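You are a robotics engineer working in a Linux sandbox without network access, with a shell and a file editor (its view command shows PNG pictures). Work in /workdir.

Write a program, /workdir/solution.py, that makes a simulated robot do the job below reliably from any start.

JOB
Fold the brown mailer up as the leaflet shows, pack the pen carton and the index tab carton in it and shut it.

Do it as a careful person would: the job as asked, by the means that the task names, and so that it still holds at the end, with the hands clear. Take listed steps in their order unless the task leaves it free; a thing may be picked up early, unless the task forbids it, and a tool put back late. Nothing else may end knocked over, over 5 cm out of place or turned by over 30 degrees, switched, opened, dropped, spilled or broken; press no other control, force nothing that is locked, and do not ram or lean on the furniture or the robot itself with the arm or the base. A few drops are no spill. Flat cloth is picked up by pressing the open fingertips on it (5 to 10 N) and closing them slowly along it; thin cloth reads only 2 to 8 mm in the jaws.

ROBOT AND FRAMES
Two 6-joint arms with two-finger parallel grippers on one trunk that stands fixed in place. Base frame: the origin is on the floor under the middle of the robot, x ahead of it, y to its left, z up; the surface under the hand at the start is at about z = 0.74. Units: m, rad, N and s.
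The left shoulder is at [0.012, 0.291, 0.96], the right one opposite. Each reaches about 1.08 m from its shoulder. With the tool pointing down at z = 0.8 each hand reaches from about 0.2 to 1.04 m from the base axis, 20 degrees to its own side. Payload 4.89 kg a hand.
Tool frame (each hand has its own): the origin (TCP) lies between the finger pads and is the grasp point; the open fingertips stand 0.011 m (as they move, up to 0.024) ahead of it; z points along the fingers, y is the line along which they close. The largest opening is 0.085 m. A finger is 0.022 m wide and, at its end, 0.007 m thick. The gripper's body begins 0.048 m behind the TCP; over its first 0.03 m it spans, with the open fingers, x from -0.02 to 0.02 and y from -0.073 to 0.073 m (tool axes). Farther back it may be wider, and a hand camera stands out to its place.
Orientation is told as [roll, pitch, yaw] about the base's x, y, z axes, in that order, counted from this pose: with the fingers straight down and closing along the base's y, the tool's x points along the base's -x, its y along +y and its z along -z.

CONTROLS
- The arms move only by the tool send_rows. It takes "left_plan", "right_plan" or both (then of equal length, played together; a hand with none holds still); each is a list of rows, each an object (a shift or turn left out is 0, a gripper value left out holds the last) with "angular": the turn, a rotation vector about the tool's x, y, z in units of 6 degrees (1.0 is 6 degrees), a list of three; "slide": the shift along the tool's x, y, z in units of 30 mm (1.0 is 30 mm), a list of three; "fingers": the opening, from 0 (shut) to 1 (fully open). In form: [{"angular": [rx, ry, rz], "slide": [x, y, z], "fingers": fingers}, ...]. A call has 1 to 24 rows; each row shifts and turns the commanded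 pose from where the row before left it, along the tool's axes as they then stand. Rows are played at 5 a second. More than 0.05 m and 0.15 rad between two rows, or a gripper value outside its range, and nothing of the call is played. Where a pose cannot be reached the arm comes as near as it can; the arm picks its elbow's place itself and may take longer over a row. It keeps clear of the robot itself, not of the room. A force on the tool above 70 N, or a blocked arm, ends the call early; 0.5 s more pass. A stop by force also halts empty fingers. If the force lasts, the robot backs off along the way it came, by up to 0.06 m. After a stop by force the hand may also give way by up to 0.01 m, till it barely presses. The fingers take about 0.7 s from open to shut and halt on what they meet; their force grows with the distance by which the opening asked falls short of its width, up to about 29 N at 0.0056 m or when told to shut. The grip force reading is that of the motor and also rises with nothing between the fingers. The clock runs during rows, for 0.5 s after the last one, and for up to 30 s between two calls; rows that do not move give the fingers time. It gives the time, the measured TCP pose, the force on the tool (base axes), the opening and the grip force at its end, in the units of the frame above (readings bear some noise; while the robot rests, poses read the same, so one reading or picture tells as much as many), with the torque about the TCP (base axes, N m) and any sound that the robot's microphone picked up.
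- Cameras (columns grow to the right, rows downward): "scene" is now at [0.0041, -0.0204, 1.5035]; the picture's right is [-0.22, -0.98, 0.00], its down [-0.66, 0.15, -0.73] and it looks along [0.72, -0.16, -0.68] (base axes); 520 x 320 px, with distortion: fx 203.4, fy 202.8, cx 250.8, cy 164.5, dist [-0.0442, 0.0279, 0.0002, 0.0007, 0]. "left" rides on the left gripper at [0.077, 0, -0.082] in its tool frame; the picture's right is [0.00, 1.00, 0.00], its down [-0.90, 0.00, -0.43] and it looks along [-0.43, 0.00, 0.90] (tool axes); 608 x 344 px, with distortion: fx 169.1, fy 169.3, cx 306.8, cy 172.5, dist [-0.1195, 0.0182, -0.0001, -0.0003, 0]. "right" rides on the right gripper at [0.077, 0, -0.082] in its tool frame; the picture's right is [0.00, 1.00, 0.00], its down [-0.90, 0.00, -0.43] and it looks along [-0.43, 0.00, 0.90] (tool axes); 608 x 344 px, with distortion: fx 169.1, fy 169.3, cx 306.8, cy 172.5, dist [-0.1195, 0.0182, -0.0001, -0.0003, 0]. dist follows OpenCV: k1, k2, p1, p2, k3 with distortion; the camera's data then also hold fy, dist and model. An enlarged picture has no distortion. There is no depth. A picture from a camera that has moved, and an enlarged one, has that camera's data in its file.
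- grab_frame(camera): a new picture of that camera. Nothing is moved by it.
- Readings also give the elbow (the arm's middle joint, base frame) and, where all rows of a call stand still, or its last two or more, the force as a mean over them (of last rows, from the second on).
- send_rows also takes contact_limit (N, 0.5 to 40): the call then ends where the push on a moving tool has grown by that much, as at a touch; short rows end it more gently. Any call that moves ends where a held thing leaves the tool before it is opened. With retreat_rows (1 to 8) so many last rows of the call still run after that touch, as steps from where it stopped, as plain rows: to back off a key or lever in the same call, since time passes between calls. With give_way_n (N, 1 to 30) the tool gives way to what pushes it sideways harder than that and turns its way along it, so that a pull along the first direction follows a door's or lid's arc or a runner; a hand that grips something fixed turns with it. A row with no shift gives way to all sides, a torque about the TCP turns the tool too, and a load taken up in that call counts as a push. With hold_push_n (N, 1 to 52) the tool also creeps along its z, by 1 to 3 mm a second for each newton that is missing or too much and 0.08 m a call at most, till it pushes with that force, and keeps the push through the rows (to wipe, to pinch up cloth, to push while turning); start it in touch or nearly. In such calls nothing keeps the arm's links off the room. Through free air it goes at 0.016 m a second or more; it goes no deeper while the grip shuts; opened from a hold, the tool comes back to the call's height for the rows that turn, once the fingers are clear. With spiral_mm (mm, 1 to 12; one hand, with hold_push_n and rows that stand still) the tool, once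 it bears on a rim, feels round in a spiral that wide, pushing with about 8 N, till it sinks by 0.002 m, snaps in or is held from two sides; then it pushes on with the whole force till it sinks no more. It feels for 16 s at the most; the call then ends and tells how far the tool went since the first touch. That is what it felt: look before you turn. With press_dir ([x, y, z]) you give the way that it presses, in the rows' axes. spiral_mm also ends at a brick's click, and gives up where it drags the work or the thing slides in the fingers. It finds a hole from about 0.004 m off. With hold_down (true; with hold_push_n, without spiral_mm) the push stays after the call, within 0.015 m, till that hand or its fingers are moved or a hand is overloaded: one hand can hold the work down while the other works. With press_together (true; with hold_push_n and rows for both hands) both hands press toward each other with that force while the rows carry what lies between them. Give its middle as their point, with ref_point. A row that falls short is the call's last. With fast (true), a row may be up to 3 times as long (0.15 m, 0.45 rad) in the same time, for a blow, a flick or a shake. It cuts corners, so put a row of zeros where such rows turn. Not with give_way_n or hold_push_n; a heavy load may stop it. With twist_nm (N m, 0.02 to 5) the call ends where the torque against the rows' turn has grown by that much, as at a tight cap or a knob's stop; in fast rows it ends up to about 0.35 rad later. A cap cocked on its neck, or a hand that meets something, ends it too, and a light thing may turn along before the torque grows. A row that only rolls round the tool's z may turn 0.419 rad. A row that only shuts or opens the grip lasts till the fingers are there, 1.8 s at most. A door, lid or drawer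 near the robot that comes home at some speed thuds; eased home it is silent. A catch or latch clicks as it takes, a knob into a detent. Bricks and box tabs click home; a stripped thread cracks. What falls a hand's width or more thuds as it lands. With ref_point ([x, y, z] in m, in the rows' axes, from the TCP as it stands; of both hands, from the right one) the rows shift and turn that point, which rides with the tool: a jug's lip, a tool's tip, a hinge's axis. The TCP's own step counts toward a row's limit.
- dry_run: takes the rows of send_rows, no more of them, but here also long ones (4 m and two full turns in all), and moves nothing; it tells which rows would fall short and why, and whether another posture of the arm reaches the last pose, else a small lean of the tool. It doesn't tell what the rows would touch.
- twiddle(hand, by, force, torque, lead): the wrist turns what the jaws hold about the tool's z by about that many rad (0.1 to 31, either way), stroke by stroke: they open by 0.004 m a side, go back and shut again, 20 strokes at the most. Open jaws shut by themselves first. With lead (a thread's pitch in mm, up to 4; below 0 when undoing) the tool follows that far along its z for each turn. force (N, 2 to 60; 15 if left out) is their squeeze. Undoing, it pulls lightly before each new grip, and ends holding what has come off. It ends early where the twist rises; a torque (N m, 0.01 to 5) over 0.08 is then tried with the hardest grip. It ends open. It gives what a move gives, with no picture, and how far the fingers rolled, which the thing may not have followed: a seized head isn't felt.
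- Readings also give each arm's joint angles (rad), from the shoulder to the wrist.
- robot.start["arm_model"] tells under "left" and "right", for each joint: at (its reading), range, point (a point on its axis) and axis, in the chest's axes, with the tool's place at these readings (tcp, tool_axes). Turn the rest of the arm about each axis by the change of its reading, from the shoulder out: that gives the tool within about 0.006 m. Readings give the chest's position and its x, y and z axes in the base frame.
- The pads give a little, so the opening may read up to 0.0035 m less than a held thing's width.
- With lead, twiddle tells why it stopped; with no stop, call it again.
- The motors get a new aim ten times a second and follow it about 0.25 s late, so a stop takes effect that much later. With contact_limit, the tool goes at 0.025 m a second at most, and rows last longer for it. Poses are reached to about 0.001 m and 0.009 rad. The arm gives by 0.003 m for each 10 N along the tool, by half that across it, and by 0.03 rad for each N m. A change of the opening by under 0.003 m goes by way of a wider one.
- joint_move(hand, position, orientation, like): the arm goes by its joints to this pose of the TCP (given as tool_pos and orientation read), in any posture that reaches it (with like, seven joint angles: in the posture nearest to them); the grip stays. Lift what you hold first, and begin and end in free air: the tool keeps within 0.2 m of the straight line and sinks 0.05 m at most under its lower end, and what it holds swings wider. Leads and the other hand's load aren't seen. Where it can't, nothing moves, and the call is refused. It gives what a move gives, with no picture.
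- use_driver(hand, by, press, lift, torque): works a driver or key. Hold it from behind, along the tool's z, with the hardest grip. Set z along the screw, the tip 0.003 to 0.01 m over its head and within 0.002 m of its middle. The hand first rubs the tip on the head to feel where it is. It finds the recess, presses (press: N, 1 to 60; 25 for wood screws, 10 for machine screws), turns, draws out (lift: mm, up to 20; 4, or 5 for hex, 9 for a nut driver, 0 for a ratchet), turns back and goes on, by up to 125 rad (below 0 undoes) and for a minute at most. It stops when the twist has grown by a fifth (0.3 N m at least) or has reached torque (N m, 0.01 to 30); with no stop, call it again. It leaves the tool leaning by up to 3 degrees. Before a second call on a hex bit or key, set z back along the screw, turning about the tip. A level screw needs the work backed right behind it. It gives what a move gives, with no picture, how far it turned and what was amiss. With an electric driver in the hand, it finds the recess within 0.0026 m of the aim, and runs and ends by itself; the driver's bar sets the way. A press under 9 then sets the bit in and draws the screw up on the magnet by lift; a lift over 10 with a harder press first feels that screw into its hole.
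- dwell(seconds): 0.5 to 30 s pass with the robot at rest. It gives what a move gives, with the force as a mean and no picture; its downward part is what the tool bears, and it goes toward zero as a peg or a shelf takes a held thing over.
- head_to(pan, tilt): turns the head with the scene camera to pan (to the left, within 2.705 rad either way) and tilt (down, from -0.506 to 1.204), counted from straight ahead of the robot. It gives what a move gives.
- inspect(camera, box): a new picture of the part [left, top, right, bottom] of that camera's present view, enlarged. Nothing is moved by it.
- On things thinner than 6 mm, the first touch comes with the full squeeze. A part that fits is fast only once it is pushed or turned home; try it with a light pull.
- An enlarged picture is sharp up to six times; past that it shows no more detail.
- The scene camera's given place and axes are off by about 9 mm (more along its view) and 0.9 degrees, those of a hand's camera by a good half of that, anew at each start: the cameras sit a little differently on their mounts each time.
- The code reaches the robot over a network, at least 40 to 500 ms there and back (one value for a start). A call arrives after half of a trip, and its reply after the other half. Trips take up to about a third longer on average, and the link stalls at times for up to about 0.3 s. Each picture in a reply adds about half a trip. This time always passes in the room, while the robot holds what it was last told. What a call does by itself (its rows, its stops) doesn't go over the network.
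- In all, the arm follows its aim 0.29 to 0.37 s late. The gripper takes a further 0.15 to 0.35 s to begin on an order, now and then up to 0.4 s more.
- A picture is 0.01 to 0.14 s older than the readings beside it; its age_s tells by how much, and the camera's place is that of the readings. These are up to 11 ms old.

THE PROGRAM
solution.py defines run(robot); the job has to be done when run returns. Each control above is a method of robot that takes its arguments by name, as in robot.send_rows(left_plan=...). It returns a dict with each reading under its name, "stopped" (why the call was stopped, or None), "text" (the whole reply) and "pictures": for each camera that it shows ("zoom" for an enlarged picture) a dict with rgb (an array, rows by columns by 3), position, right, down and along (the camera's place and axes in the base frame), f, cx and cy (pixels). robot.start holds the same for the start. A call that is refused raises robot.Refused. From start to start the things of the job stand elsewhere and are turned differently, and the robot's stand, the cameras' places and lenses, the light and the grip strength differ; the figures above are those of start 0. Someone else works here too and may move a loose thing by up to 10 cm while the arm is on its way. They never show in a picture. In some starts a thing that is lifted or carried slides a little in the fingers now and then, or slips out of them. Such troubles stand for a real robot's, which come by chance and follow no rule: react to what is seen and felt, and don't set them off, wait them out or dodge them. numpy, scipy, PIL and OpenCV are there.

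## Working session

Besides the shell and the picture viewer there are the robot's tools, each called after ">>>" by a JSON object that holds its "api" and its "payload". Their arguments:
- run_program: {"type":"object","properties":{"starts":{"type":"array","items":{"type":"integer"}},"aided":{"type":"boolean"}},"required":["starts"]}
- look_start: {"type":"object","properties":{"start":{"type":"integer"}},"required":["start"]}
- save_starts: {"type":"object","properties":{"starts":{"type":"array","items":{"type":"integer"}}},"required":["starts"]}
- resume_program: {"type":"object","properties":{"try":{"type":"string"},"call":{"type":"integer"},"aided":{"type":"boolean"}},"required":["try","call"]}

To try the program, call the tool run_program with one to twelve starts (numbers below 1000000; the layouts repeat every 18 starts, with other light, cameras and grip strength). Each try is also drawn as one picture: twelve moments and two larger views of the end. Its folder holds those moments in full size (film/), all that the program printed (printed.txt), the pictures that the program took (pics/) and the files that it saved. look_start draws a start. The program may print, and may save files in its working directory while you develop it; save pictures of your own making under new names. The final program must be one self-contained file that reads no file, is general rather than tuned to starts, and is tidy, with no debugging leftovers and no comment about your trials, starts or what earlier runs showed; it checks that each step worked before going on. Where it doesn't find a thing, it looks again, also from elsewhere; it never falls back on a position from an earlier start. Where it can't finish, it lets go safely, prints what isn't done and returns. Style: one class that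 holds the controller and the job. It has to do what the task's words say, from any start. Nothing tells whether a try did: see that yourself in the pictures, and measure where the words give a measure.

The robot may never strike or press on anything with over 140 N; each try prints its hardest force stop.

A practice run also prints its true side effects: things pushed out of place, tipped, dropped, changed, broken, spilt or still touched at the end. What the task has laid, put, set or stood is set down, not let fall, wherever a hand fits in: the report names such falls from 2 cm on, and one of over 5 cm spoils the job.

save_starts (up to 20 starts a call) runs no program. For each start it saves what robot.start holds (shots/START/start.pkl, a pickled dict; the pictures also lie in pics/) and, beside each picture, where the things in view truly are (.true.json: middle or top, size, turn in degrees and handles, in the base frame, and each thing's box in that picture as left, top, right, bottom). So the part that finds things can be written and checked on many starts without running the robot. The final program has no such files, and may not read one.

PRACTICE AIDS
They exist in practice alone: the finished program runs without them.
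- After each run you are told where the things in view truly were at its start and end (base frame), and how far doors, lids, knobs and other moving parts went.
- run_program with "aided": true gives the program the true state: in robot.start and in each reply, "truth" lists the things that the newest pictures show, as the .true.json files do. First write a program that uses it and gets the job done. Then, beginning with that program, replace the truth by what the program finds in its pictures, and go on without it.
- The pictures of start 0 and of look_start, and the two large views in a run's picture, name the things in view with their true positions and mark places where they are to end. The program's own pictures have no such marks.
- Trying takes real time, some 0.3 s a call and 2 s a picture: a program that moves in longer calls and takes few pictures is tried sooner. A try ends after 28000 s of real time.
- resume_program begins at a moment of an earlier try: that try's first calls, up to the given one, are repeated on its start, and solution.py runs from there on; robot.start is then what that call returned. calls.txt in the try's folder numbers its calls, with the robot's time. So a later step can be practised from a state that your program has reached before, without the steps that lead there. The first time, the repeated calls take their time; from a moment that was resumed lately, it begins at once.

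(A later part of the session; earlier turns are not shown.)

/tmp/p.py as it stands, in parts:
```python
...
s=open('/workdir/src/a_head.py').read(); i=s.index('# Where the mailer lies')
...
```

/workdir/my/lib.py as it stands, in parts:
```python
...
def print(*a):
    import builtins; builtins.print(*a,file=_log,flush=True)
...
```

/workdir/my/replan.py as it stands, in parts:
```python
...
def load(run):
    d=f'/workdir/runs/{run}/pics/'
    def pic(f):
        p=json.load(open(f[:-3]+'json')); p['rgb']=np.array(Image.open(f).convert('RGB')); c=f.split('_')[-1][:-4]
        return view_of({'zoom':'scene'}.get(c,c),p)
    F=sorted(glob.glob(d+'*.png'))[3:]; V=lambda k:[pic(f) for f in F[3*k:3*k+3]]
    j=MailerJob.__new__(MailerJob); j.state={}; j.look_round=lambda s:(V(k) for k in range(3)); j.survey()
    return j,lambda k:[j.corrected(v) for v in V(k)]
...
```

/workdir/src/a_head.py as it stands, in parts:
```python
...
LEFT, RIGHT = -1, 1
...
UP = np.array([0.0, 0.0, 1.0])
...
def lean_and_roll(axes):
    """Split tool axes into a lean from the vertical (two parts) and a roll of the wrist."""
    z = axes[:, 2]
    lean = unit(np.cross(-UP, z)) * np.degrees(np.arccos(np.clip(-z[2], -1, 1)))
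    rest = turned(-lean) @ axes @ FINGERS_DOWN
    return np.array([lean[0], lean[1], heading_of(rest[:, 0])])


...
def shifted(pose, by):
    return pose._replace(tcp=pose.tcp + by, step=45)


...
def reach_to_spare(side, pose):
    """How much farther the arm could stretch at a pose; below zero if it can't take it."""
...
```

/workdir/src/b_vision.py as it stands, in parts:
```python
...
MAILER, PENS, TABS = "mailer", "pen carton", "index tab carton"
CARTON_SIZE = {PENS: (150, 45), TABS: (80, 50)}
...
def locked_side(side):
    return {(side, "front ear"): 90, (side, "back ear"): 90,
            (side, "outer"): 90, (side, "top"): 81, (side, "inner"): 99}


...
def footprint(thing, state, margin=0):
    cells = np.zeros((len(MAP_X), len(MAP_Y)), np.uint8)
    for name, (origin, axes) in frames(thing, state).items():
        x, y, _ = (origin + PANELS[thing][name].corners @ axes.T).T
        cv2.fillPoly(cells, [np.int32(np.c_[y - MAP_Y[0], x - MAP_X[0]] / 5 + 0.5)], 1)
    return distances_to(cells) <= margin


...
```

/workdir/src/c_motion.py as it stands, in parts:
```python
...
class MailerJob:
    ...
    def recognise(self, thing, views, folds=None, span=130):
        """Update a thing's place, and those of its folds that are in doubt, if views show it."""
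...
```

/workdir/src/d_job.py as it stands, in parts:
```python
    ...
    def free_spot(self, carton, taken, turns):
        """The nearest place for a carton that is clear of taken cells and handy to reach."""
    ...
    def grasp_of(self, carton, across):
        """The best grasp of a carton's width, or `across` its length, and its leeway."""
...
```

```bash
cd /workdir && sed -n 270,700p src/d_job.py
```

```text
    def direction(self, *local):
        return turned(UP * self.state[MAILER]["yaw"]) @ local

    def spot(self, *local):
        return self.middle(MAILER) - UP * CARD / 2 + self.direction(*local)

    def tips(self, point, along, camera, gap=0, **which):
        """A pose given in the mailer's frame: see `tips_at` and `tool_axes`."""
        axes = tool_axes(self.direction(*along), self.direction(*camera))
        return tips_at(self.spot(*point), axes, gap, **which)

    def tips_on(self, name, point, along, camera, gap=0, folds=None, **which):
        """A pose given in a panel's frame, as it would lie with some other folds."""
        origin, axes = frames(MAILER, self.state[MAILER] | (folds or {}))[name]
        return tips_at(origin + axes @ point, axes @ tool_axes(along, camera), gap, **which)

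    def from_side(self, side, x, y, z, tilt=45, lean=0, gap=0, **which):
        """A pose of a hand that tilts in from its side and leans back from the front."""
        along = (-side * sin(tilt) * cos(lean), sin(lean), -cos(tilt) * cos(lean))
        return self.tips((side * x, y, z), along, FRONT, gap, **which)

    def watching(self, side):
        return self.from_side(side, 200, 0, 130)

    def carry(self, side, goal):
        """Slide the mailer over the table with the hand that holds it."""
        held, start = self.aim[side], self.spot(0, 0, 0)
        shift = np.array([goal["x"], goal["y"], TABLE]) - start
        turn = wrap(goal["yaw"] - self.state[MAILER]["yaw"])
        count = int(max(abs(turn) / 6, np.linalg.norm(shift) / 20)) + 1
        way = []
        for share in np.arange(1, count + 1) / count:
            swing = turned(UP * turn * share)
            tcp = start + share * shift + swing @ (held.tcp - start)
            way.append(Pose(tcp, swing @ held.axes, 0))
        self.move(side, *way)
        self.state[MAILER] |= goal

    # ------------------------------------------------------------------------ front and back wall

    def pinch(self, fold=0, gap=0, back=0):
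        """The pose of the left hand that has the front wall, at a fold, between its jaws."""
        return self.tips_on("front", (-40, -26, 0), (sin(36), cos(36), 0), (1, 0, 0), gap,
                            {"front": fold}, back=back)

    def before_front_wall(self, rise=0):
        return shifted(self.pinch(gap=36, back=75), rise * UP)

    def take_front_wall(self):
        """Pinch the flat front wall in the left hand and draw the mailer to its station."""
        folds = LID_DOUBT if "back" in self.state[MAILER] else None
        self.move(LEFT, self.before_front_wall())
        if self.locate(MAILER, folds) > 15:
            self.move(LEFT, shifted(self.aim[LEFT], [-30, 50, 200]), ASIDE)
            self.bring_to_edge()
            self.get_ready_to_pinch()
            return False
        self.move(LEFT, *slowly(20, self.pinch(gap=36, back=1)), self.pinch(gap=36))
        if 1.5 < self.grip(LEFT, 0) < 5:
            self.move(LEFT, self.pinch())
            self.carry(LEFT, self.station(RIGHT))
            self.locate(MAILER, folds)
            if np.linalg.norm(self.pinch().tcp - self.aim[LEFT].tcp) < 9:
                return True
        self.grip(LEFT, 36)
        self.move(LEFT, self.drawn_back(LEFT, 75))
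        return False

    def get_ready_to_pinch(self):
        self.move_both({LEFT: [shifted(self.before_front_wall(), [-30, 50, 200])],
                        RIGHT: self.over(RIGHT, self.watching(RIGHT), 100)})

    def lid_finger(self, x, y, z, tilt=56, lean=0):
        along = (-sin(tilt), -cos(tilt) * sin(lean), -cos(tilt) * cos(lean))
        return self.tips((x, y, z), along, (-1, 0, 0), edge=1)

    def behind_back_wall(self, folds, style=None):
        """The right finger lifts the tuck flap first, then slides down behind the back wall.

        Before it slides it leans away, so that its linkage can't catch on the card's edge.
        """
        stages, *tables = np.transpose([
            # fold, X, out from the hinge, off the card, tilt, lean
            (40, 60, 186, 11, 56, 0),
            (60, 62, 180, 9, 48, 35),
            (72, 63, 140, 13, 42, 46),
            (82, 58, 112, 13, 28, 47),
            (102, 30, 50, 8, 20, 24),
            (135, 30, 50, 8, 20, 0)])
        poses = []
        for fold in folds:
            x, out, off, *posture = (np.interp(style or fold, stages, table) for table in tables)
            poses.append(self.lid_finger(x, 54 + out * cos(fold) + off * sin(fold),
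                                         1.5 + out * sin(fold) - off * cos(fold), *posture))
        return slowly(25, *poses)

    def break_back_crease(self):
        """Lift the base while the back wall is held flat, so that only this crease gives.

        It is bent so far that the lid's crease, after that, is much the stiffer of the two.
        """
        def on_back_wall(z):
            return self.lid_finger(30, 80, z, tilt=20, lean=28)

        def lifted(*folds):
            hinge = self.spot(0, 53.9, CARD / 2)
            swings = [turned(self.direction(-fold, 0, 0)) for fold in folds]
            return [Pose(hinge + swing @ (held.tcp - hinge), swing @ held.axes, 0)
                    for swing in swings]

        held = self.aim[LEFT]
        self.move(RIGHT, *self.over(RIGHT, on_back_wall(25), 90), *slowly(5, on_back_wall(5)))
        self.move(LEFT, *lifted(*range(11, 84, 8)))
        self.wait(4)
        self.move(LEFT, *lifted(*range(74, 49, -8)))
        self.move(RIGHT, on_back_wall(40), self.lid_finger(150, 200, 140))
        self.move(LEFT, *lifted(*range(42, -1, -7)))
        self.state[MAILER] |= {"back": 40, "lid": 0}

    def slip_finger_under_lid(self):
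        """Put the right finger under the tuck flap, which stands up at the returned slope."""
        self.move(RIGHT, self.lid_finger(150, 200, 140))
        self.state[MAILER]["roll"] = 0
        seen = self.look(MAILER, {"back": 10, "roll": 2}, span=0)
        slope = self.state[MAILER]["back"] + self.state[MAILER].pop("roll")
        self.check(seen and slope > 24, "the lid doesn't stand off the table")
        under = self.behind_back_wall([slope - 4])[0]
        self.move(RIGHT, shifted(under, self.direction(45, 0, 0)), under)
        self.grip(LEFT, 36)
        self.move(LEFT, self.before_front_wall())
        return slope

    def crease_back_wall(self):
        """Card springs back by some 60 degrees, so the wall is pressed far past the upright."""
        def holder(y, z):
            return self.tips((-10, y, z), (0, sin(76), -cos(76)), FRONT, 44, edge=1)

        self.get_ready_to_pinch()
        self.insist("the front wall can't be pinched", self.take_front_wall)
        if self.state[MAILER].get("back", 0) < 30:
            self.break_back_crease()
        slope = self.slip_finger_under_lid()
        self.move(LEFT, self.before_front_wall(50), holder(-100, 40), holder(-17, 12),
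                  *slowly(4, holder(-17, -7)))
        self.check(self.force(LEFT) > 6, "the left hand doesn't bear on the base")
        self.move(RIGHT, *self.behind_back_wall(np.linspace(slope + 2, 132, 20)))
        self.move(RIGHT, *self.behind_back_wall(range(135, 154, 3)))
        self.wait(15)
        way = self.behind_back_wall((145, 135, 125)) + self.behind_back_wall((115, 105, 97), 110)
        self.move(RIGHT, *way, shifted(way[-1], self.direction(0, 45, 5)),
                  shifted(way[-1], self.direction(140, 60, 40)))
        self.move_both({LEFT: [holder(-17, 15), holder(-150, 45), self.before_front_wall(45)],
                        RIGHT: [self.from_side(RIGHT, 190, 90, 70, 52)]})
        self.state[MAILER] |= {"back": 86, "lid": 0}
        self.locate(MAILER, {"back": 12, "lid": 5})
        self.confirm(*[{"back": back, "lid": lid}
                       for back, lid in product(range(0, 61, 15), (0, 40, 80))])
        self.check(self.state[MAILER]["lid"] < 25, "the lid has folded instead of the back wall")
        return self.state[MAILER]["back"] > 75

    def raise_back_wall(self):
        self.insist("the back wall doesn't stand", self.crease_back_wall)

    def raise_front_wall(self):
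        """Crease the front wall, as far as the lid leaves room, and keep holding it upright."""
        self.insist("the front wall can't be pinched", self.take_front_wall)
        self.move(LEFT, *[self.pinch(fold) for fold in range(8, 105, 8)])
        self.wait(8)
        self.move(LEFT, self.pinch(96), self.pinch(89))
        self.state[MAILER]["front"] = 88
        self.check(self.measured(LEFT).gap > 1.5, "the front wall has slipped from the jaws")
        self.track({"front": 3})

    # ------------------------------------------------------------------------ the side walls

    def fold_ear(self, side, wall):
        back = wall == "back"
        lean, way = self.state[MAILER][wall], 1 if back else -1

        def finger(fold, off=0):
            radius = np.interp(fold, [-30, 0, 60], [44, 38, 30])
            off += 1.5 + 4.6 * sin(fold) + 11 * abs(cos(fold))
            inward = radius * sin(fold) - off * cos(fold)
            return self.from_side(side, 90 + radius * cos(fold) + off * sin(fold),
                                  way * (53.9 + 17 * cos(lean) - inward * sin(lean)),
                                  1.5 + 17 * sin(lean) + inward * cos(lean),
                                  52, np.clip(fold / 15, 0, 8) * back)

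        self.move(side, shifted(finger(-30, 6), self.direction(side * 40, 10, 10)), finger(-30, 6),
                  *map(finger, np.linspace(-15, 168 if back else 158, 14)))
        self.wait(4 if back else 2)
        self.move(side, *map(finger, (135, 115, 95, 75)),
                  self.from_side(side, 170, way * 15, 30, 52))
        self.state[MAILER][side, wall + " ear"] = 88

    def right_back_wall(self):
        """Nudge the back wall upright; when it leans, its ear stands too high for the side wall."""
        def finger(x, y):
            return self.from_side(RIGHT, x, y, 32, tilt=55, lean=-8)

        round_the_wing = [finger(185, 130), finger(72, 130)]
        self.move(RIGHT, *round_the_wing, *slowly(15, finger(72, 80)), *slowly(5, finger(72, 65)),
                  finger(72, 105), finger(185, 105))

    def fold_ears(self, side):
        """Fold in those ears of a side that still stand out."""
        for wall in ("back", "front"):
            if not self.state[MAILER].get((side, wall + " ear")):
                self.fold_ear(side, wall)
        if side == RIGHT:
            self.right_back_wall()
        self.move(side, self.from_side(side, 190, 77, 45, 52))
        self.track()
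        folded = [self.confirm({(side, ear): 0}) for ear in ("back ear", "front ear")]
        return all(folded) and self.state[MAILER]["back"] > 77

    def roll_side_wall(self, side):
        """Raise the side flap, roll it over the ears and squeeze its two halves together."""
        def inner_pad(x, z, tilt, y=0, lean=10, gap=44):
            return self.from_side(side, x, y, z, tilt, lean, gap, pad=side)

        def under(x, z):
            return self.tips((side * x, -25, z), (-side * sin(52), 0, -cos(52)), UP, edge=1)

        def rising(fold):
            return inner_pad(93 + 112 * cos(fold) + 9 * sin(fold),
                             1.5 + 112 * sin(fold) - 9 * cos(fold),
                             tilt=np.interp(fold, [20, 90], [54, 35]),
                             y=np.interp(fold, [30, 70], [-25, 0]),
                             gap=np.interp(fold, [30, 60], [0, 44]))

        def tipping(fold):
            radius = np.interp(fold, [0, 90], [48, 31])
            return inner_pad(91 - radius * sin(fold) + 8 * cos(fold),
                             64 + radius * cos(fold) + 1.5 * sin(fold),
                             np.interp(fold, [0, 90], [35, 25]))

        self.move(side, under(236, 30), under(236, -6), *slowly(15, under(210, -6), under(203, 15)))
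        self.move(side, *[rising(fold) for fold in range(30, 91, 10)])
        self.move(side, *slowly(10, *[tipping(fold) for fold in range(15, 91, 15)]))
        inward = [(58, 55, 20), (57, 45, 15), (56, 35, 8), (56, 26, 4), (67.5, 28, 0, 28, 40)]
        self.move(side, *slowly(7, *[inner_pad(*place) for place in inward]))
        self.move(side, *[self.clamp(side, 22, 9)] * 5)
        self.move(side, *slowly(2, self.clamp(side, 15, 9)))
        self.grip(side, 0)

    def clamp(self, side, z, gap):
        """The pose of a hand astride a side wall."""
        return self.from_side(side, WALL_X, 28, z, 0, 40, gap)

    def press_side_wall_home(self, side):
        """Bear on the squeezed double wall till both its tabs click into the base.

        Tabs that stick beside their slots keep the jaws apart; a small lift lets them slide on.
        """
        for z in (9, 3, *range(-1, -40, -3)):
            most = 57 if self.measured(side).gap < 11.5 else 30
            if self.clicks < 2 and self.force(side) < most:
                self.move(side, *slowly(2, self.clamp(side, z, 0)))
        if self.clicks < 2:
            self.wait(5)
        top = self.measured(side).tcp[2] - self.aim[side].tcp[2]
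        resting = shifted(self.aim[side], (top + 0.5) * UP)
        self.move(side, *slowly(6, resting))
        if self.clicks < 2:
            self.move(side, *slowly(0.8, shifted(resting, 8 * UP), resting))
        return self.clicks >= 2

    def fold_side(self, side):
        self.insist(f"the {NAME[side]} ears aren't in place", self.fold_ears, side)
        self.clicks = 0
        self.roll_side_wall(side)
        self.insist(f"the {NAME[side]} wall hasn't clicked home", self.press_side_wall_home, side)
        self.state[MAILER] |= locked_side(side)

    def let_go(self, side):
        """Open a hand that holds a wall and take it to where it watches from its side."""
        self.grip(side, 34)
        self.move(side, self.drawn_back(side, 80), self.watching(side))

    def fold_sides(self):
        """Each side is turned to the table's edge, so that a finger gets under its flap."""
        self.fold_side(RIGHT)
        self.let_go(LEFT)
        self.carry(RIGHT, self.station(LEFT))
        self.look(MAILER, LID_DOUBT | {"front": 3})
        self.fold_side(LEFT)
        self.let_go(LEFT)
        self.carry(RIGHT, self.station("packing"))
        self.grip(RIGHT, 34)
        self.move(RIGHT, self.drawn_back(RIGHT, 80))

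    def pack_cartons(self):
        self.move_both({LEFT: [ASIDE], RIGHT: [self.over_tray()._replace(gap=FULL_GAP)]})
        self.locate(MAILER, LID_DOUBT)
        self.insist(f"the {PENS} isn't in the mailer", self.pack, PENS)
        self.insist(f"the {PENS} doesn't lie against the back wall", self.push_pens_back)
        self.insist(f"the {TABS} isn't in the mailer", self.pack, TABS)

    # ------------------------------------------------------------------------ the lid

    def at_lid(self, side, out, ahead, gap):
        """A pose with the front pad `ahead` of the lid, and `out` beyond a wing's hinge."""
        return self.tips_on("lid", (side * (82.5 + out), 68, ahead - gap / 2),
                            (-side * sin(50), -cos(50), 0), FRONT, gap, edge=-1)

    def on_wing(self, side, fold, gap=0, back=0, radius=28):
        """The pose of a hand that has a wing, at a fold, between its jaws."""
        return self.tips_on((side, "wing"), (side * radius, 58, 0), (-side * cos(35), -sin(35), 0),
                            FRONT, gap, {(side, "wing"): fold}, back=back)

    def pinch_wing(self, side):
        self.move(side, self.on_wing(side, 0, 36, 70))
        self.track()
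        self.move(side, self.on_wing(side, 0, 36, 45), *slowly(20, self.on_wing(side, 0, 36)))
        if 1.5 < self.grip(side, 0) < 5:
            return True
        self.grip(side, 36)
        return False

    def crease_wing(self, side):
        """Swing a wing forward and squeeze it flat on the lid; the hand then holds the lid."""
        self.insist(f"the {NAME[side]} wing can't be pinched", self.pinch_wing, side)
        self.move(side, *[self.on_wing(side, fold) for fold in range(8, 97, 8)])
        self.move(side, *[self.on_wing(side, fold) for fold in range(88, 39, -8)])
        self.grip(side, 24)
        self.move(side, self.on_wing(side, 40, 24, 50), self.at_lid(side, 80, 14, 44))
        way = [self.at_lid(side, *place, 44) for place in ((40, 14), (26, 14), (12, 29), (-20, 29))]
        self.move(side, way[0], *slowly(8, *way[1:]))
        for out, ahead, gap in (-28, 22, 30), (-34, 12, 14), (-36, 1.5, 0):
            self.move(side, *slowly(4, self.at_lid(side, out, ahead, gap)) * 3)
        self.check(5 < self.measured(side).gap < 11, f"the {NAME[side]} wing isn't folded")
        self.state[MAILER][side, "wing"] = 172

    def release_wing(self, side):
        self.move(side, *slowly(3, self.at_lid(side, -30, 38, 56)) * 2)
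        self.move(side, *slowly(15, self.at_lid(side, 30, 38, 56)), self.at_lid(side, 60, 38, 56))
        self.state[MAILER][side, "wing"] = 98

    def square_wing(self, side):
        """Set a wing upright on the lid, so that it passes between the wall and the cartons."""
        def astride(back):
            return self.on_wing(side, 89.5, 44, back, radius=38)

        self.move(side, shifted(astride(70), self.direction(side * 70, 0, 0)), astride(50),
                  *slowly(15, astride(0)))
        self.grip(side, 5)
        self.grip(side, 44)
        self.move(side, astride(70))
        self.state[MAILER][side, "wing"] = 91
        self.track({"tuck": 10, (side, "wing"): 8})
        return 85 < self.state[MAILER][side, "wing"] < 98

    def crease_tuck(self):
        """Fold the tuck flap no farther than it must go, for its spring holds the lid shut."""
        def finger(out, ahead, x=45):
            return self.tips_on("lid", (-x, 104.7 + out, ahead), (sin(48), -cos(48), 0), FRONT,
                                edge=1)

        self.move(LEFT, finger(50, -30, 140), finger(36, -30),
                  *slowly(15, *[finger(*sweep(fold, 40)) for fold in range(0, 111, 11)]))
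        self.move(LEFT, *[finger(*sweep(fold, 40)) for fold in (85, 60, 35)], finger(75, 10),
                  finger(75, 60, 160))
        self.state[MAILER]["tuck"] = 52

    def hold_down(self):
        def on_wall(z):
            return self.tips((-89, -10, WALL_HEIGHT + z), (sin(15), 0, -cos(15)), (-1, 0, 0), 50,
                             edge=-1)

        self.move(LEFT, shifted(on_wall(50), self.direction(-40, -60, 0)), on_wall(8),
                  *slowly(4, on_wall(-8.5)))
        self.check(self.force(LEFT) > 7, "the left hand doesn't bear on the wall")

    def take_side_wall(self, side):
        def above():
            return shifted(self.clamp(side, 95, 34), self.direction(0, -50, 0))

        self.move(side, above())
        self.locate(MAILER, LID_DOUBT)
        self.move(side, above())
        if self.move(side, *slowly(10, self.clamp(side, 36, 34)), wary=True, contact_limit=8):
            if 7 < self.grip(side, 0) < 12:
                return True
        self.grip(side, 34)
        return False

    def fold_lid(self):
        self.insist("the right wall can't be gripped", self.take_side_wall, RIGHT)
        self.carry(RIGHT, self.station("closing"))
        self.move(LEFT, self.watching(LEFT))
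        self.insist("the left wall can't be gripped", self.take_side_wall, LEFT)
        self.let_go(RIGHT)
        self.crease_wing(RIGHT)
        self.let_go(LEFT)
        self.crease_wing(LEFT)
        self.release_wing(LEFT)
        self.crease_tuck()
        self.insist("the left wing isn't square", self.square_wing, LEFT)
        self.check(self.confirm({"tuck": 0}) and self.state[MAILER]["tuck"] > 25,
                   "the tuck flap isn't folded")
        self.hold_down()
        self.release_wing(RIGHT)
        self.track({"tuck": 5, (RIGHT, "wing"): 8})
        self.insist("the right wing isn't square", self.square_wing, RIGHT)

    def lead_lid_down(self):
        """Lead the lid with its corner between the jaws; the front one bends the tuck in."""
        back = self.state[MAILER]["back"]
        resting = back + self.state[MAILER]["lid"]

        def lean_at(slope):
            return min(10, slope - 100)

        def on_lid(slope, out, off=0, gap=60):
            wall, lean = np.interp(slope, [resting, 150], [back, 88]), lean_at(slope)
            along = np.array([-sin(42), sin(lean) * cos(42), -cos(lean) * cos(42)])
            closing = np.array([0, cos(lean), sin(lean)])
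            y = 53.9 + 60.8 * cos(wall) + out * cos(slope) + (1.5 + off) * sin(slope)
            z = 1.5 + 60.8 * sin(wall) + out * sin(slope) - (1.5 + off) * cos(slope)
            return self.tips((0, y, z) - closing * gap / 2, along, np.cross(closing, along), gap,
                             edge=-1)

        def on_corner(slope, gap=38):
            tuck = np.interp(slope, [110, 150, 160], [111, 115, 108])
            short = gap * sin(slope + tuck - lean_at(slope)) / -sin(tuck)
            return on_lid(slope, 104.7 + 1.5 * sin(tuck / 2) / cos(tuck / 2) - short, gap=gap)

        if resting < 150:
            arc = [(150, 0, 70), (0, 25, 65), (0, 22, 33), (0, 11, 28), (0, 3, 19), (0, 0, 10),
```

View /workdir/runs/070_start73/film.png

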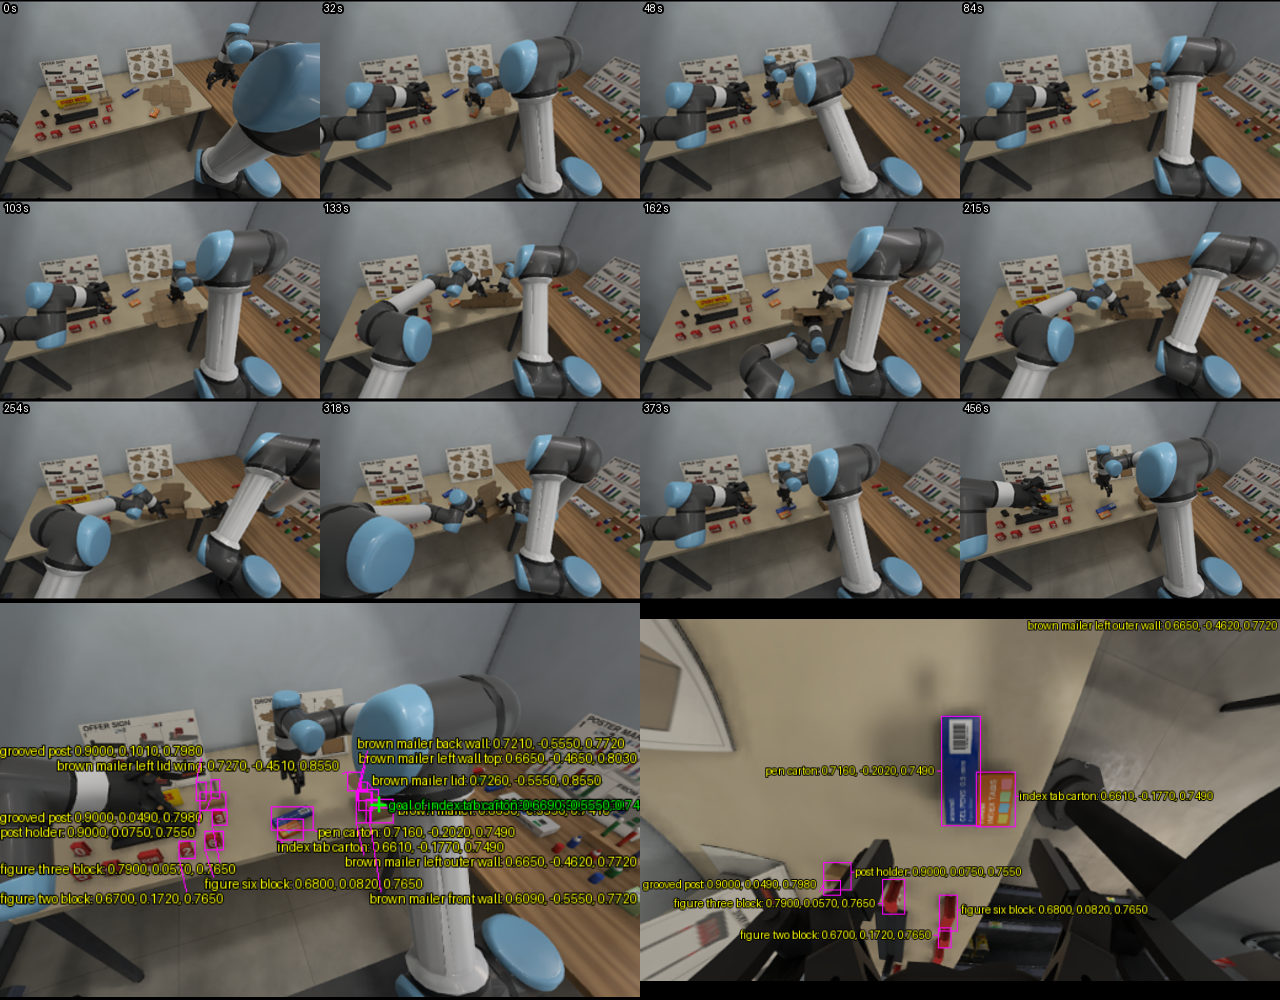

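View /workdir/runs/070_start74/film.png

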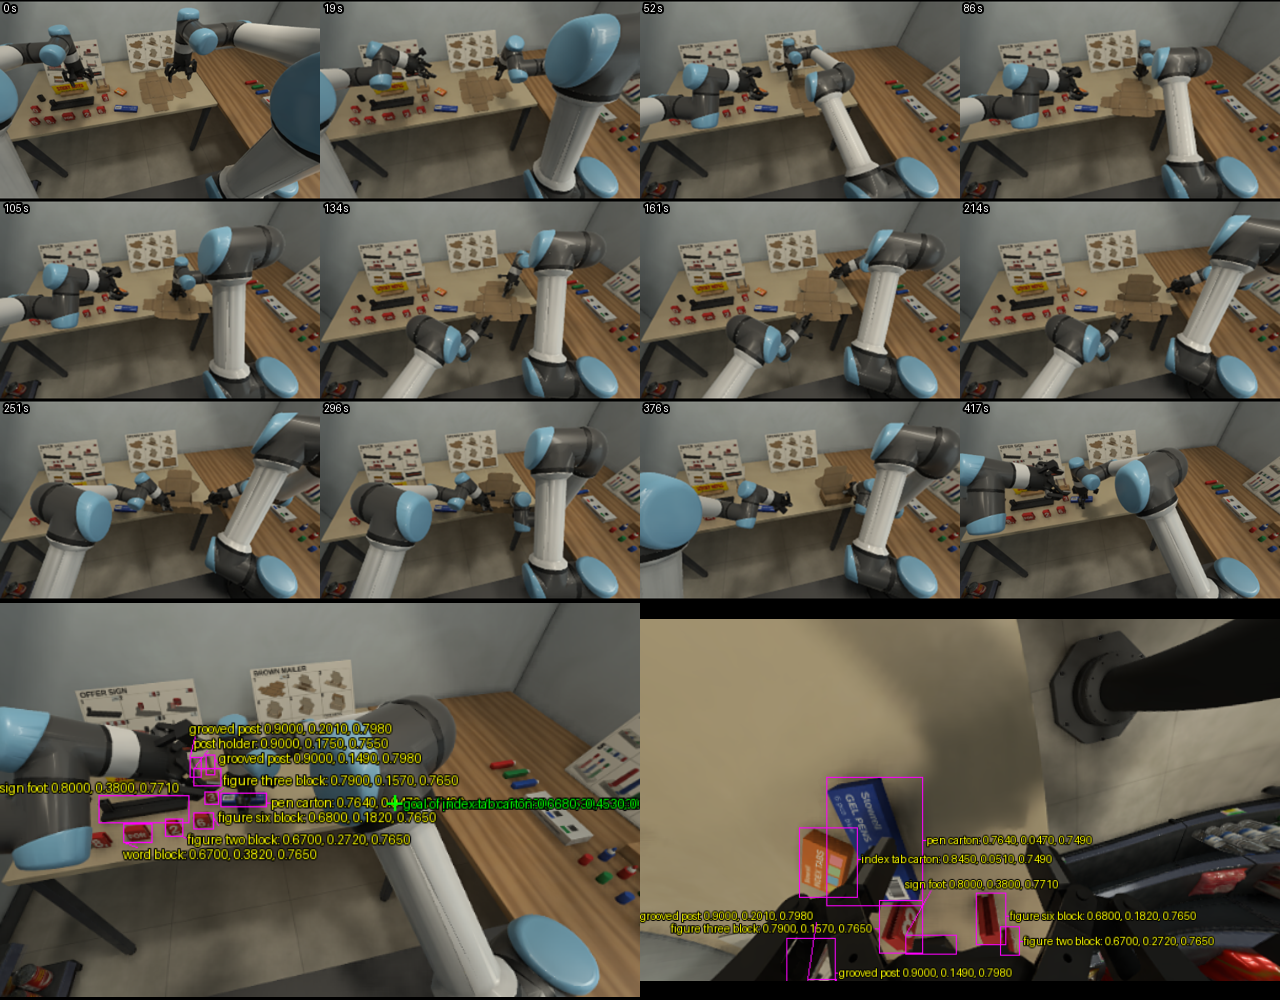

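```bash
cd /workdir && ls runs/070_start73/pics | grep png | tr '\n' ' '; echo; ls runs/070_start74/pics | grep png | tr '\n' ' '; echo; tail -40 runs/070_start74/calls.txt; cat my/replan.py; cat my/x_p60.py; cat my/mont.py; sed -n 700,800p src/d_job.py
```

```text
000_left.png 000_right.png 000_scene.png 003_left.png 004_right.png 005_zoom.png 009_left.png 010_right.png 011_zoom.png 015_left.png 016_right.png 017_zoom.png 023_left.png 024_right.png 025_zoom.png 036_left.png 038_right.png 039_zoom.png 041_left.png 042_right.png 043_zoom.png 052_left.png 053_right.png 054_zoom.png 062_left.png 063_right.png 064_zoom.png 072_left.png 073_right.png 074_zoom.png 081_left.png 082_right.png 083_zoom.png 088_left.png 089_right.png 090_zoom.png 098_left.png 099_right.png 100_zoom.png 113_left.png 114_right.png 115_zoom.png 133_left.png 134_right.png 135_zoom.png 138_left.png 139_right.png 140_zoom.png 148_left.png 149_right.png 150_zoom.png 156_left.png 157_right.png 158_zoom.png 173_left.png 174_right.png 175_zoom.png 192_left.png 193_right.png 195_zoom.png 205_left.png 206_right.png 207_zoom.png 228_left.png 229_right.png 230_zoom.png 234_left.png 235_right.png 236_zoom.png 238_left.png 239_right.png 240_zoom.png 246_left.png 247_right.png 248_zoom.png 252_left.png 253_right.png 254_zoom.png 259_left.png 260_right.png 261_zoom.png 264_left.png 265_right.png 266_zoom.png 271_left.png 272_right.png 273_zoom.png 276_left.png 277_right.png 278_zoom.png 284_left.png 285_right.png 286_zoom.png 289_left.png 290_right.png 291_zoom.png 296_left.png 297_right.png 298_zoom.png 301_left.png 302_right.png 303_zoom.png 308_left.png 310_right.png 311_zoom.png 314_left.png 315_right.png 316_zoom.png 321_left.png 322_right.png 323_zoom.png 326_left.png 327_right.png 328_zoom.png 333_left.png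 334_right.png 335_zoom.png 338_left.png 339_right.png 340_zoom.png 346_left.png 347_right.png 348_zoom.png 351_left.png 352_right.png 353_zoom.png 358_left.png 359_right.png 360_zoom.png 
000_left.png 000_right.png 000_scene.png 003_left.png 004_right.png 006_zoom.png 010_left.png 011_right.png 012_zoom.png 016_left.png 017_right.png 018_zoom.png 022_left.png 023_right.png 024_zoom.png 032_left.png 033_right.png 034_zoom.png 042_left.png 043_right.png 044_zoom.png 052_left.png 053_right.png 054_zoom.png 062_left.png 063_right.png 064_zoom.png 071_left.png 072_right.png 073_zoom.png 079_left.png 080_right.png 081_zoom.png 089_left.png 090_right.png 091_zoom.png 104_left.png 105_right.png 106_zoom.png 124_left.png 125_right.png 126_zoom.png 129_left.png 130_right.png 131_zoom.png 139_left.png 140_right.png 141_zoom.png 147_left.png 148_right.png 150_zoom.png 165_left.png 166_right.png 167_zoom.png 185_left.png 186_right.png 187_zoom.png 198_left.png 199_right.png 200_zoom.png 222_left.png 223_right.png 224_zoom.png 227_left.png 228_right.png 229_zoom.png 233_left.png 234_right.png 235_zoom.png 242_left.png 243_right.png 244_zoom.png 
175 359.9 s send_rows
176 361.6 s send_rows
177 363.7 s send_rows
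178 365.4 s send_rows
179 367.2 s send_rows
180 368.7 s send_rows
181 370.4 s send_rows
182 373.4 s send_rows
183 376.0 s send_rows
184 377.6 s send_rows
185 379.0 s send_rows
186 381.7 s send_rows
187 383.1 s dwell
188 383.5 s grab_frame
189 384.1 s grab_frame
190 384.6 s inspect
191 388.3 s send_rows
192 389.6 s dwell
193 390.0 s grab_frame
194 390.5 s grab_frame
195 391.0 s inspect
196 394.5 s send_rows
197 395.8 s dwell
198 396.2 s grab_frame
199 396.7 s grab_frame
200 397.2 s inspect
201 398.8 s send_rows
202 400.5 s send_rows
203 402.5 s send_rows
204 404.5 s send_rows
205 405.7 s send_rows
206 407.1 s dwell
207 407.5 s grab_frame
208 408.1 s grab_frame
209 408.5 s inspect
210 410.2 s send_rows
211 411.8 s send_rows
212 413.0 s send_rows
213 414.1 s send_rows
214 417.3 s send_rows
import sys,json,glob; sys.path.insert(0,'/workdir')
from solution import *
from PIL import Image
def load(run):
    d=f'/workdir/runs/{run}/pics/'
    def pic(f):
        p=json.load(open(f[:-3]+'json')); p['rgb']=np.array(Image.open(f).convert('RGB')); c=f.split('_')[-1][:-4]
        return view_of({'zoom':'scene'}.get(c,c),p)
    F=sorted(glob.glob(d+'*.png'))[3:]; V=lambda k:[pic(f) for f in F[3*k:3*k+3]]
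    j=MailerJob.__new__(MailerJob); j.state={}; j.look_round=lambda s:(V(k) for k in range(3)); j.survey()
    return j,lambda k:[j.corrected(v) for v in V(k)]
if __name__=='__main__':
    np.set_printoptions(precision=1,suppress=True)
    j,V=load(sys.argv[1]); j.recognise(MAILER,V(3)); print(j.edge,j.right_end,np.array(list(j.state[MAILER].values())))
    st,fi=j.next_shove(j.state[MAILER])
    for s,f in zip(st,fi[1:]): print(np.array(list(s.values())),f.tcp,lean_and_roll(f.axes),round(reach_to_spare(RIGHT,f)))
    im=np.dstack([j.clutter*200,footprint(MAILER,st[-1])*200,footprint(MAILER,dict(x=828,y=-294,yaw=-140))*200]).astype(np.uint8)[::-1,::-1]
    cv2.imwrite('/tmp/map.png',cv2.resize(im,None,fx=2,fy=2,interpolation=0))

def run(robot):
    s = Dev(Spy(robot)); s.state[MAILER] = {'x': 620, 'y': -320, 'yaw': -106}
    s.aim = {h: p._replace(gap=0) for h, p in s.aim.items()}
    s.views(s.middle(MAILER), 380); t = s.true_state(MAILER); log(t['x'], t['y'], t['yaw'], s.changes()); s.state[MAILER] = t
    s.right_back_wall()
    s.move(RIGHT, s.from_side(RIGHT, 190, 77, 45, 52)); s.wait(5)
    s.views(s.middle(MAILER), 380); t = s.true_state(MAILER); log(t['x'], t['y'], t['yaw'], t['back'], s.changes()); s.state[MAILER] = t
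    s.roll_side_wall(RIGHT)
    s.insist('no click', s.press_side_wall_home, RIGHT)
import sys,cv2,numpy as np,glob
out,cols,sc=sys.argv[1],int(sys.argv[2]),float(sys.argv[3])
fs=sys.argv[4:]
ims=[]
for f in fs:
    a=cv2.imread(f); b=np.zeros((346,608,3),np.uint8)
    k=min(608/a.shape[1],346/a.shape[0])
    a=cv2.resize(a,(int(a.shape[1]*k),int(a.shape[0]*k)),interpolation=cv2.INTER_AREA if k<1 else cv2.INTER_CUBIC); b[:a.shape[0],:a.shape[1]]=a
    b=(255*(b/255.)**0.7).astype(np.uint8)
    b=cv2.resize(b,None,fx=sc,fy=sc,interpolation=cv2.INTER_AREA if sc<1 else cv2.INTER_CUBIC)
    cv2.putText(b,f.split('/')[-1][:-4],(3,12),0,0.45,(0,255,255),1); ims.append(b)
while len(ims)%cols: ims.append(ims[0]*0)
cv2.imwrite(out,np.vstack([np.hstack(ims[i:i+cols]) for i in range(0,len(ims),cols)]))
            arc = [(150, 0, 70), (0, 25, 65), (0, 22, 33), (0, 11, 28), (0, 3, 19), (0, 0, 10),
                   (0, 0, 0)]
            arc = [shifted(on_corner(resting - 3), self.direction(*by)) for by in arc]
            self.move(RIGHT, shifted(self.aim[RIGHT], self.direction(70, 0, 0)), *arc[:3],
                      *slowly(8, *arc[3:]),
                      *slowly(10, *map(on_corner, np.linspace(resting, 160, 11))))
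        else:
            self.move(RIGHT, on_lid(164, 75, 60))
        home = [on_lid(slope, 75) for slope in (164, 168, 172, 176, 180, 186)]
        self.move(RIGHT, *slowly(6, *home))
        self.wait(10)
        self.move(RIGHT, *slowly(4, on_lid(175, 75)), on_lid(175, 75, 60), self.watching(RIGHT))

    def press_lid_shut(self):
        self.lead_lid_down()
        self.move(LEFT, self.drawn_back(LEFT, 60), self.watching(LEFT))
        self.state[MAILER] |= {"back": 90, "lid": 90, "tuck": 90}
        self.wait(5)
        self.locate(MAILER)
        if self.confirm(*[{"lid": fold} for fold in range(82, 0, -8)]):
            return True
        self.hold_down()
        return False

    def shut_lid(self):
        self.insist("the lid doesn't stay down", self.press_lid_shut)

    # ------------------------------------------------------------------------ the whole job

    def make_room(self):
        self.move(LEFT, ASIDE)
        self.clear_the_way()
        self.bring_to_edge()

    def steps(self):
        return [("finding the things", self.survey),
                ("bringing the mailer to the table's edge", self.make_room),
                ("folding the back wall", self.raise_back_wall),
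                ("folding the front wall", self.raise_front_wall),
                ("folding the side walls", self.fold_sides),
                ("packing the cartons", self.pack_cartons),
                ("folding the lid's flaps", self.fold_lid),
                ("shutting the lid", self.shut_lid)]

    def run(self):
        steps = self.steps()
        try:
            while steps:
                steps[0][1]()
                steps.pop(0)
        except (RuntimeError, self.robot.Refused) as trouble:
            self.give_up()
            print(f"Stopped: {trouble}. Not done: {', '.join(name for name, _ in steps)}.")


def run(robot):
    MailerJob(robot).run()
```

```bash
cd /workdir && P=runs/070_start73/pics; python my/mont.py /tmp/a.png 3 0.7 $P/{004,038,042,235,239,247,253,260,265}_right.png; P=runs/070_start74/pics; python my/mont.py /tmp/b.png 3 0.7 $P/004_right.png $P/{227_left,228_right,229_zoom,234_right,235_zoom,242_left,243_right,244_zoom}.png
cat > /tmp/t.py <<'E'
import sys; sys.path.insert(0,'/workdir/my')
from replan import *
np.set_printoptions(precision=1,suppress=True)
def show(s): return {k:round(float(v),1) for k,v in s.items()}
for run,ks,m in (('070_start73',range(22,27),(665,-555)),('070_start74',range(20,23),(664,-453))):
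    j,V=load(run); print(run,j.edge,j.right_end,{k:show(v) for k,v in j.state.items()})
    j.state[MAILER]={'x':m[0],'y':m[1],'yaw':-90,'back':88,'front':88}|locked_side(1)|locked_side(-1)
    for k in ks:
        v=V(k)
        for c in CARTON_SIZE: print(k,c,j.recognise(c,v,span=200),show(j.state[c]))
        g,l=j.grasp_of(PENS,False); print('  leeway',l,g.tcp,lean_and_roll(g.axes),reach_to_spare(RIGHT,shifted(g,80*UP)),show(j.free_spot(PENS,footprint(MAILER,j.state[MAILER]),[0])))
    im=np.dstack([j.clutter*200,footprint(MAILER,j.state[MAILER])*200,(footprint(PENS,j.state[PENS])|footprint(TABS,j.state[TABS]))*200]).astype(np.uint8)[::-1,::-1]
    cv2.imwrite(f'/tmp/map{run[-2:]}.png',cv2.resize(im,None,fx=3,fy=3,interpolation=0))
E
python /tmp/t.py; for f in runs/070_start74/pics/{228,243}_right.json; do python -c "
import json;d=json.load(open('$f'));print({k:d[k] for k in ('position','along','right','down')})"; done
```

```text
070_start73 589.5 -700 {'mailer': {'x': 798.3, 'y': -485.1, 'yaw': -21.3}, 'pen carton': {'x': 942.8, 'y': -134.1, 'yaw': -63.7}, 'index tab carton': {'x': 657.6, 'y': -250.4, 'yaw': -41.8}}
22 pen carton True {'x': 942.7, 'y': -135.2, 'yaw': -63.4}
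22 index tab carton True {'x': 800.2, 'y': -137.9, 'yaw': -70.8}
  leeway -21.15068608236993 [ 942.7 -135.2  768.6] [  0.   -0.  -63.4] -11.15068608236993 {'x': 740.0, 'y': -195.0, 'yaw': -63.4}
23 pen carton False {'x': 942.7, 'y': -135.2, 'yaw': -63.4}
23 index tab carton True {'x': 660.3, 'y': -178.3, 'yaw': -77.0}
  leeway -21.15068608236993 [ 942.7 -135.2  768.6] [  0.   -0.  -63.4] -11.15068608236993 {'x': 870.0, 'y': -165.0, 'yaw': -63.4}
24 pen carton False {'x': 942.7, 'y': -135.2, 'yaw': -63.4}
24 index tab carton True {'x': 661.0, 'y': -178.3, 'yaw': -76.1}
  leeway -21.15068608236993 [ 942.7 -135.2  768.6] [  0.   -0.  -63.4] -11.15068608236993 {'x': 870.0, 'y': -165.0, 'yaw': -63.4}
25 pen carton False {'x': 942.7, 'y': -135.2, 'yaw': -63.4}
25 index tab carton True {'x': 661.1, 'y': -177.9, 'yaw': -75.9}
  leeway -21.15068608236993 [ 942.7 -135.2  768.6] [  0.   -0.  -63.4] -11.15068608236993 {'x': 870.0, 'y': -165.0, 'yaw': -63.4}
26 pen carton False {'x': 942.7, 'y': -135.2, 'yaw': -63.4}
26 index tab carton True {'x': 661.0, 'y': -177.9, 'yaw': -76.1}
  leeway -21.15068608236993 [ 942.7 -135.2  768.6] [  0.   -0.  -63.4] -11.15068608236993 {'x': 870.0, 'y': -165.0, 'yaw': -63.4}
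070_start74 589.5 -600 {'mailer': {'x': 828.0, 'y': -209.1, 'yaw': -181.5}, 'pen carton': {'x': 670.2, 'y': 23.9, 'yaw': 73.5}, 'index tab carton': {'x': 844.7, 'y': 49.6, 'yaw': 45.9}}
20 pen carton True {'x': 670.7, 'y': 23.5, 'yaw': 73.5}
20 index tab carton True {'x': 846.9, 'y': 51.8, 'yaw': 45.8}
  leeway 22.574106221295605 [670.7  23.5 768.6] [ 0.  -0.  73.5] 161.12970983659238 {'x': 670.0, 'y': 25.0, 'yaw': 73.5}
21 pen carton True {'x': 670.7, 'y': 23.4, 'yaw': 73.3}
21 index tab carton False {'x': 846.9, 'y': 51.8, 'yaw': 45.8}
  leeway 22.582634657216897 [670.7  23.4 768.6] [ 0.  -0.  73.3] 161.17450632423925 {'x': 670.0, 'y': 25.0, 'yaw': 73.3}
22 pen carton True {'x': 765.1, 'y': 45.3, 'yaw': 80.5}
22 index tab carton False {'x': 846.9, 'y': 51.8, 'yaw': 45.8}
  leeway 22.227164932667964 [765.1  45.3 768.6] [ 0.  -0.  80.5] 71.38932827920257 {'x': 750.0, 'y': 25.0, 'yaw': 80.5}
{'position': [0.5818, -0.2139, 0.9436], 'along': [0.4294, -0.0036, -0.903], 'right': [0.0077, 1.0, -0.0003], 'down': [0.903, -0.0069, 0.4295]}
{'position': [0.6471, -0.0498, 0.8954], 'along': [0.1212, 0.4088, -0.9046], 'right': [-0.9577, 0.2879, 0.0017], 'down': [0.2611, 0.8661, 0.4263]}
```

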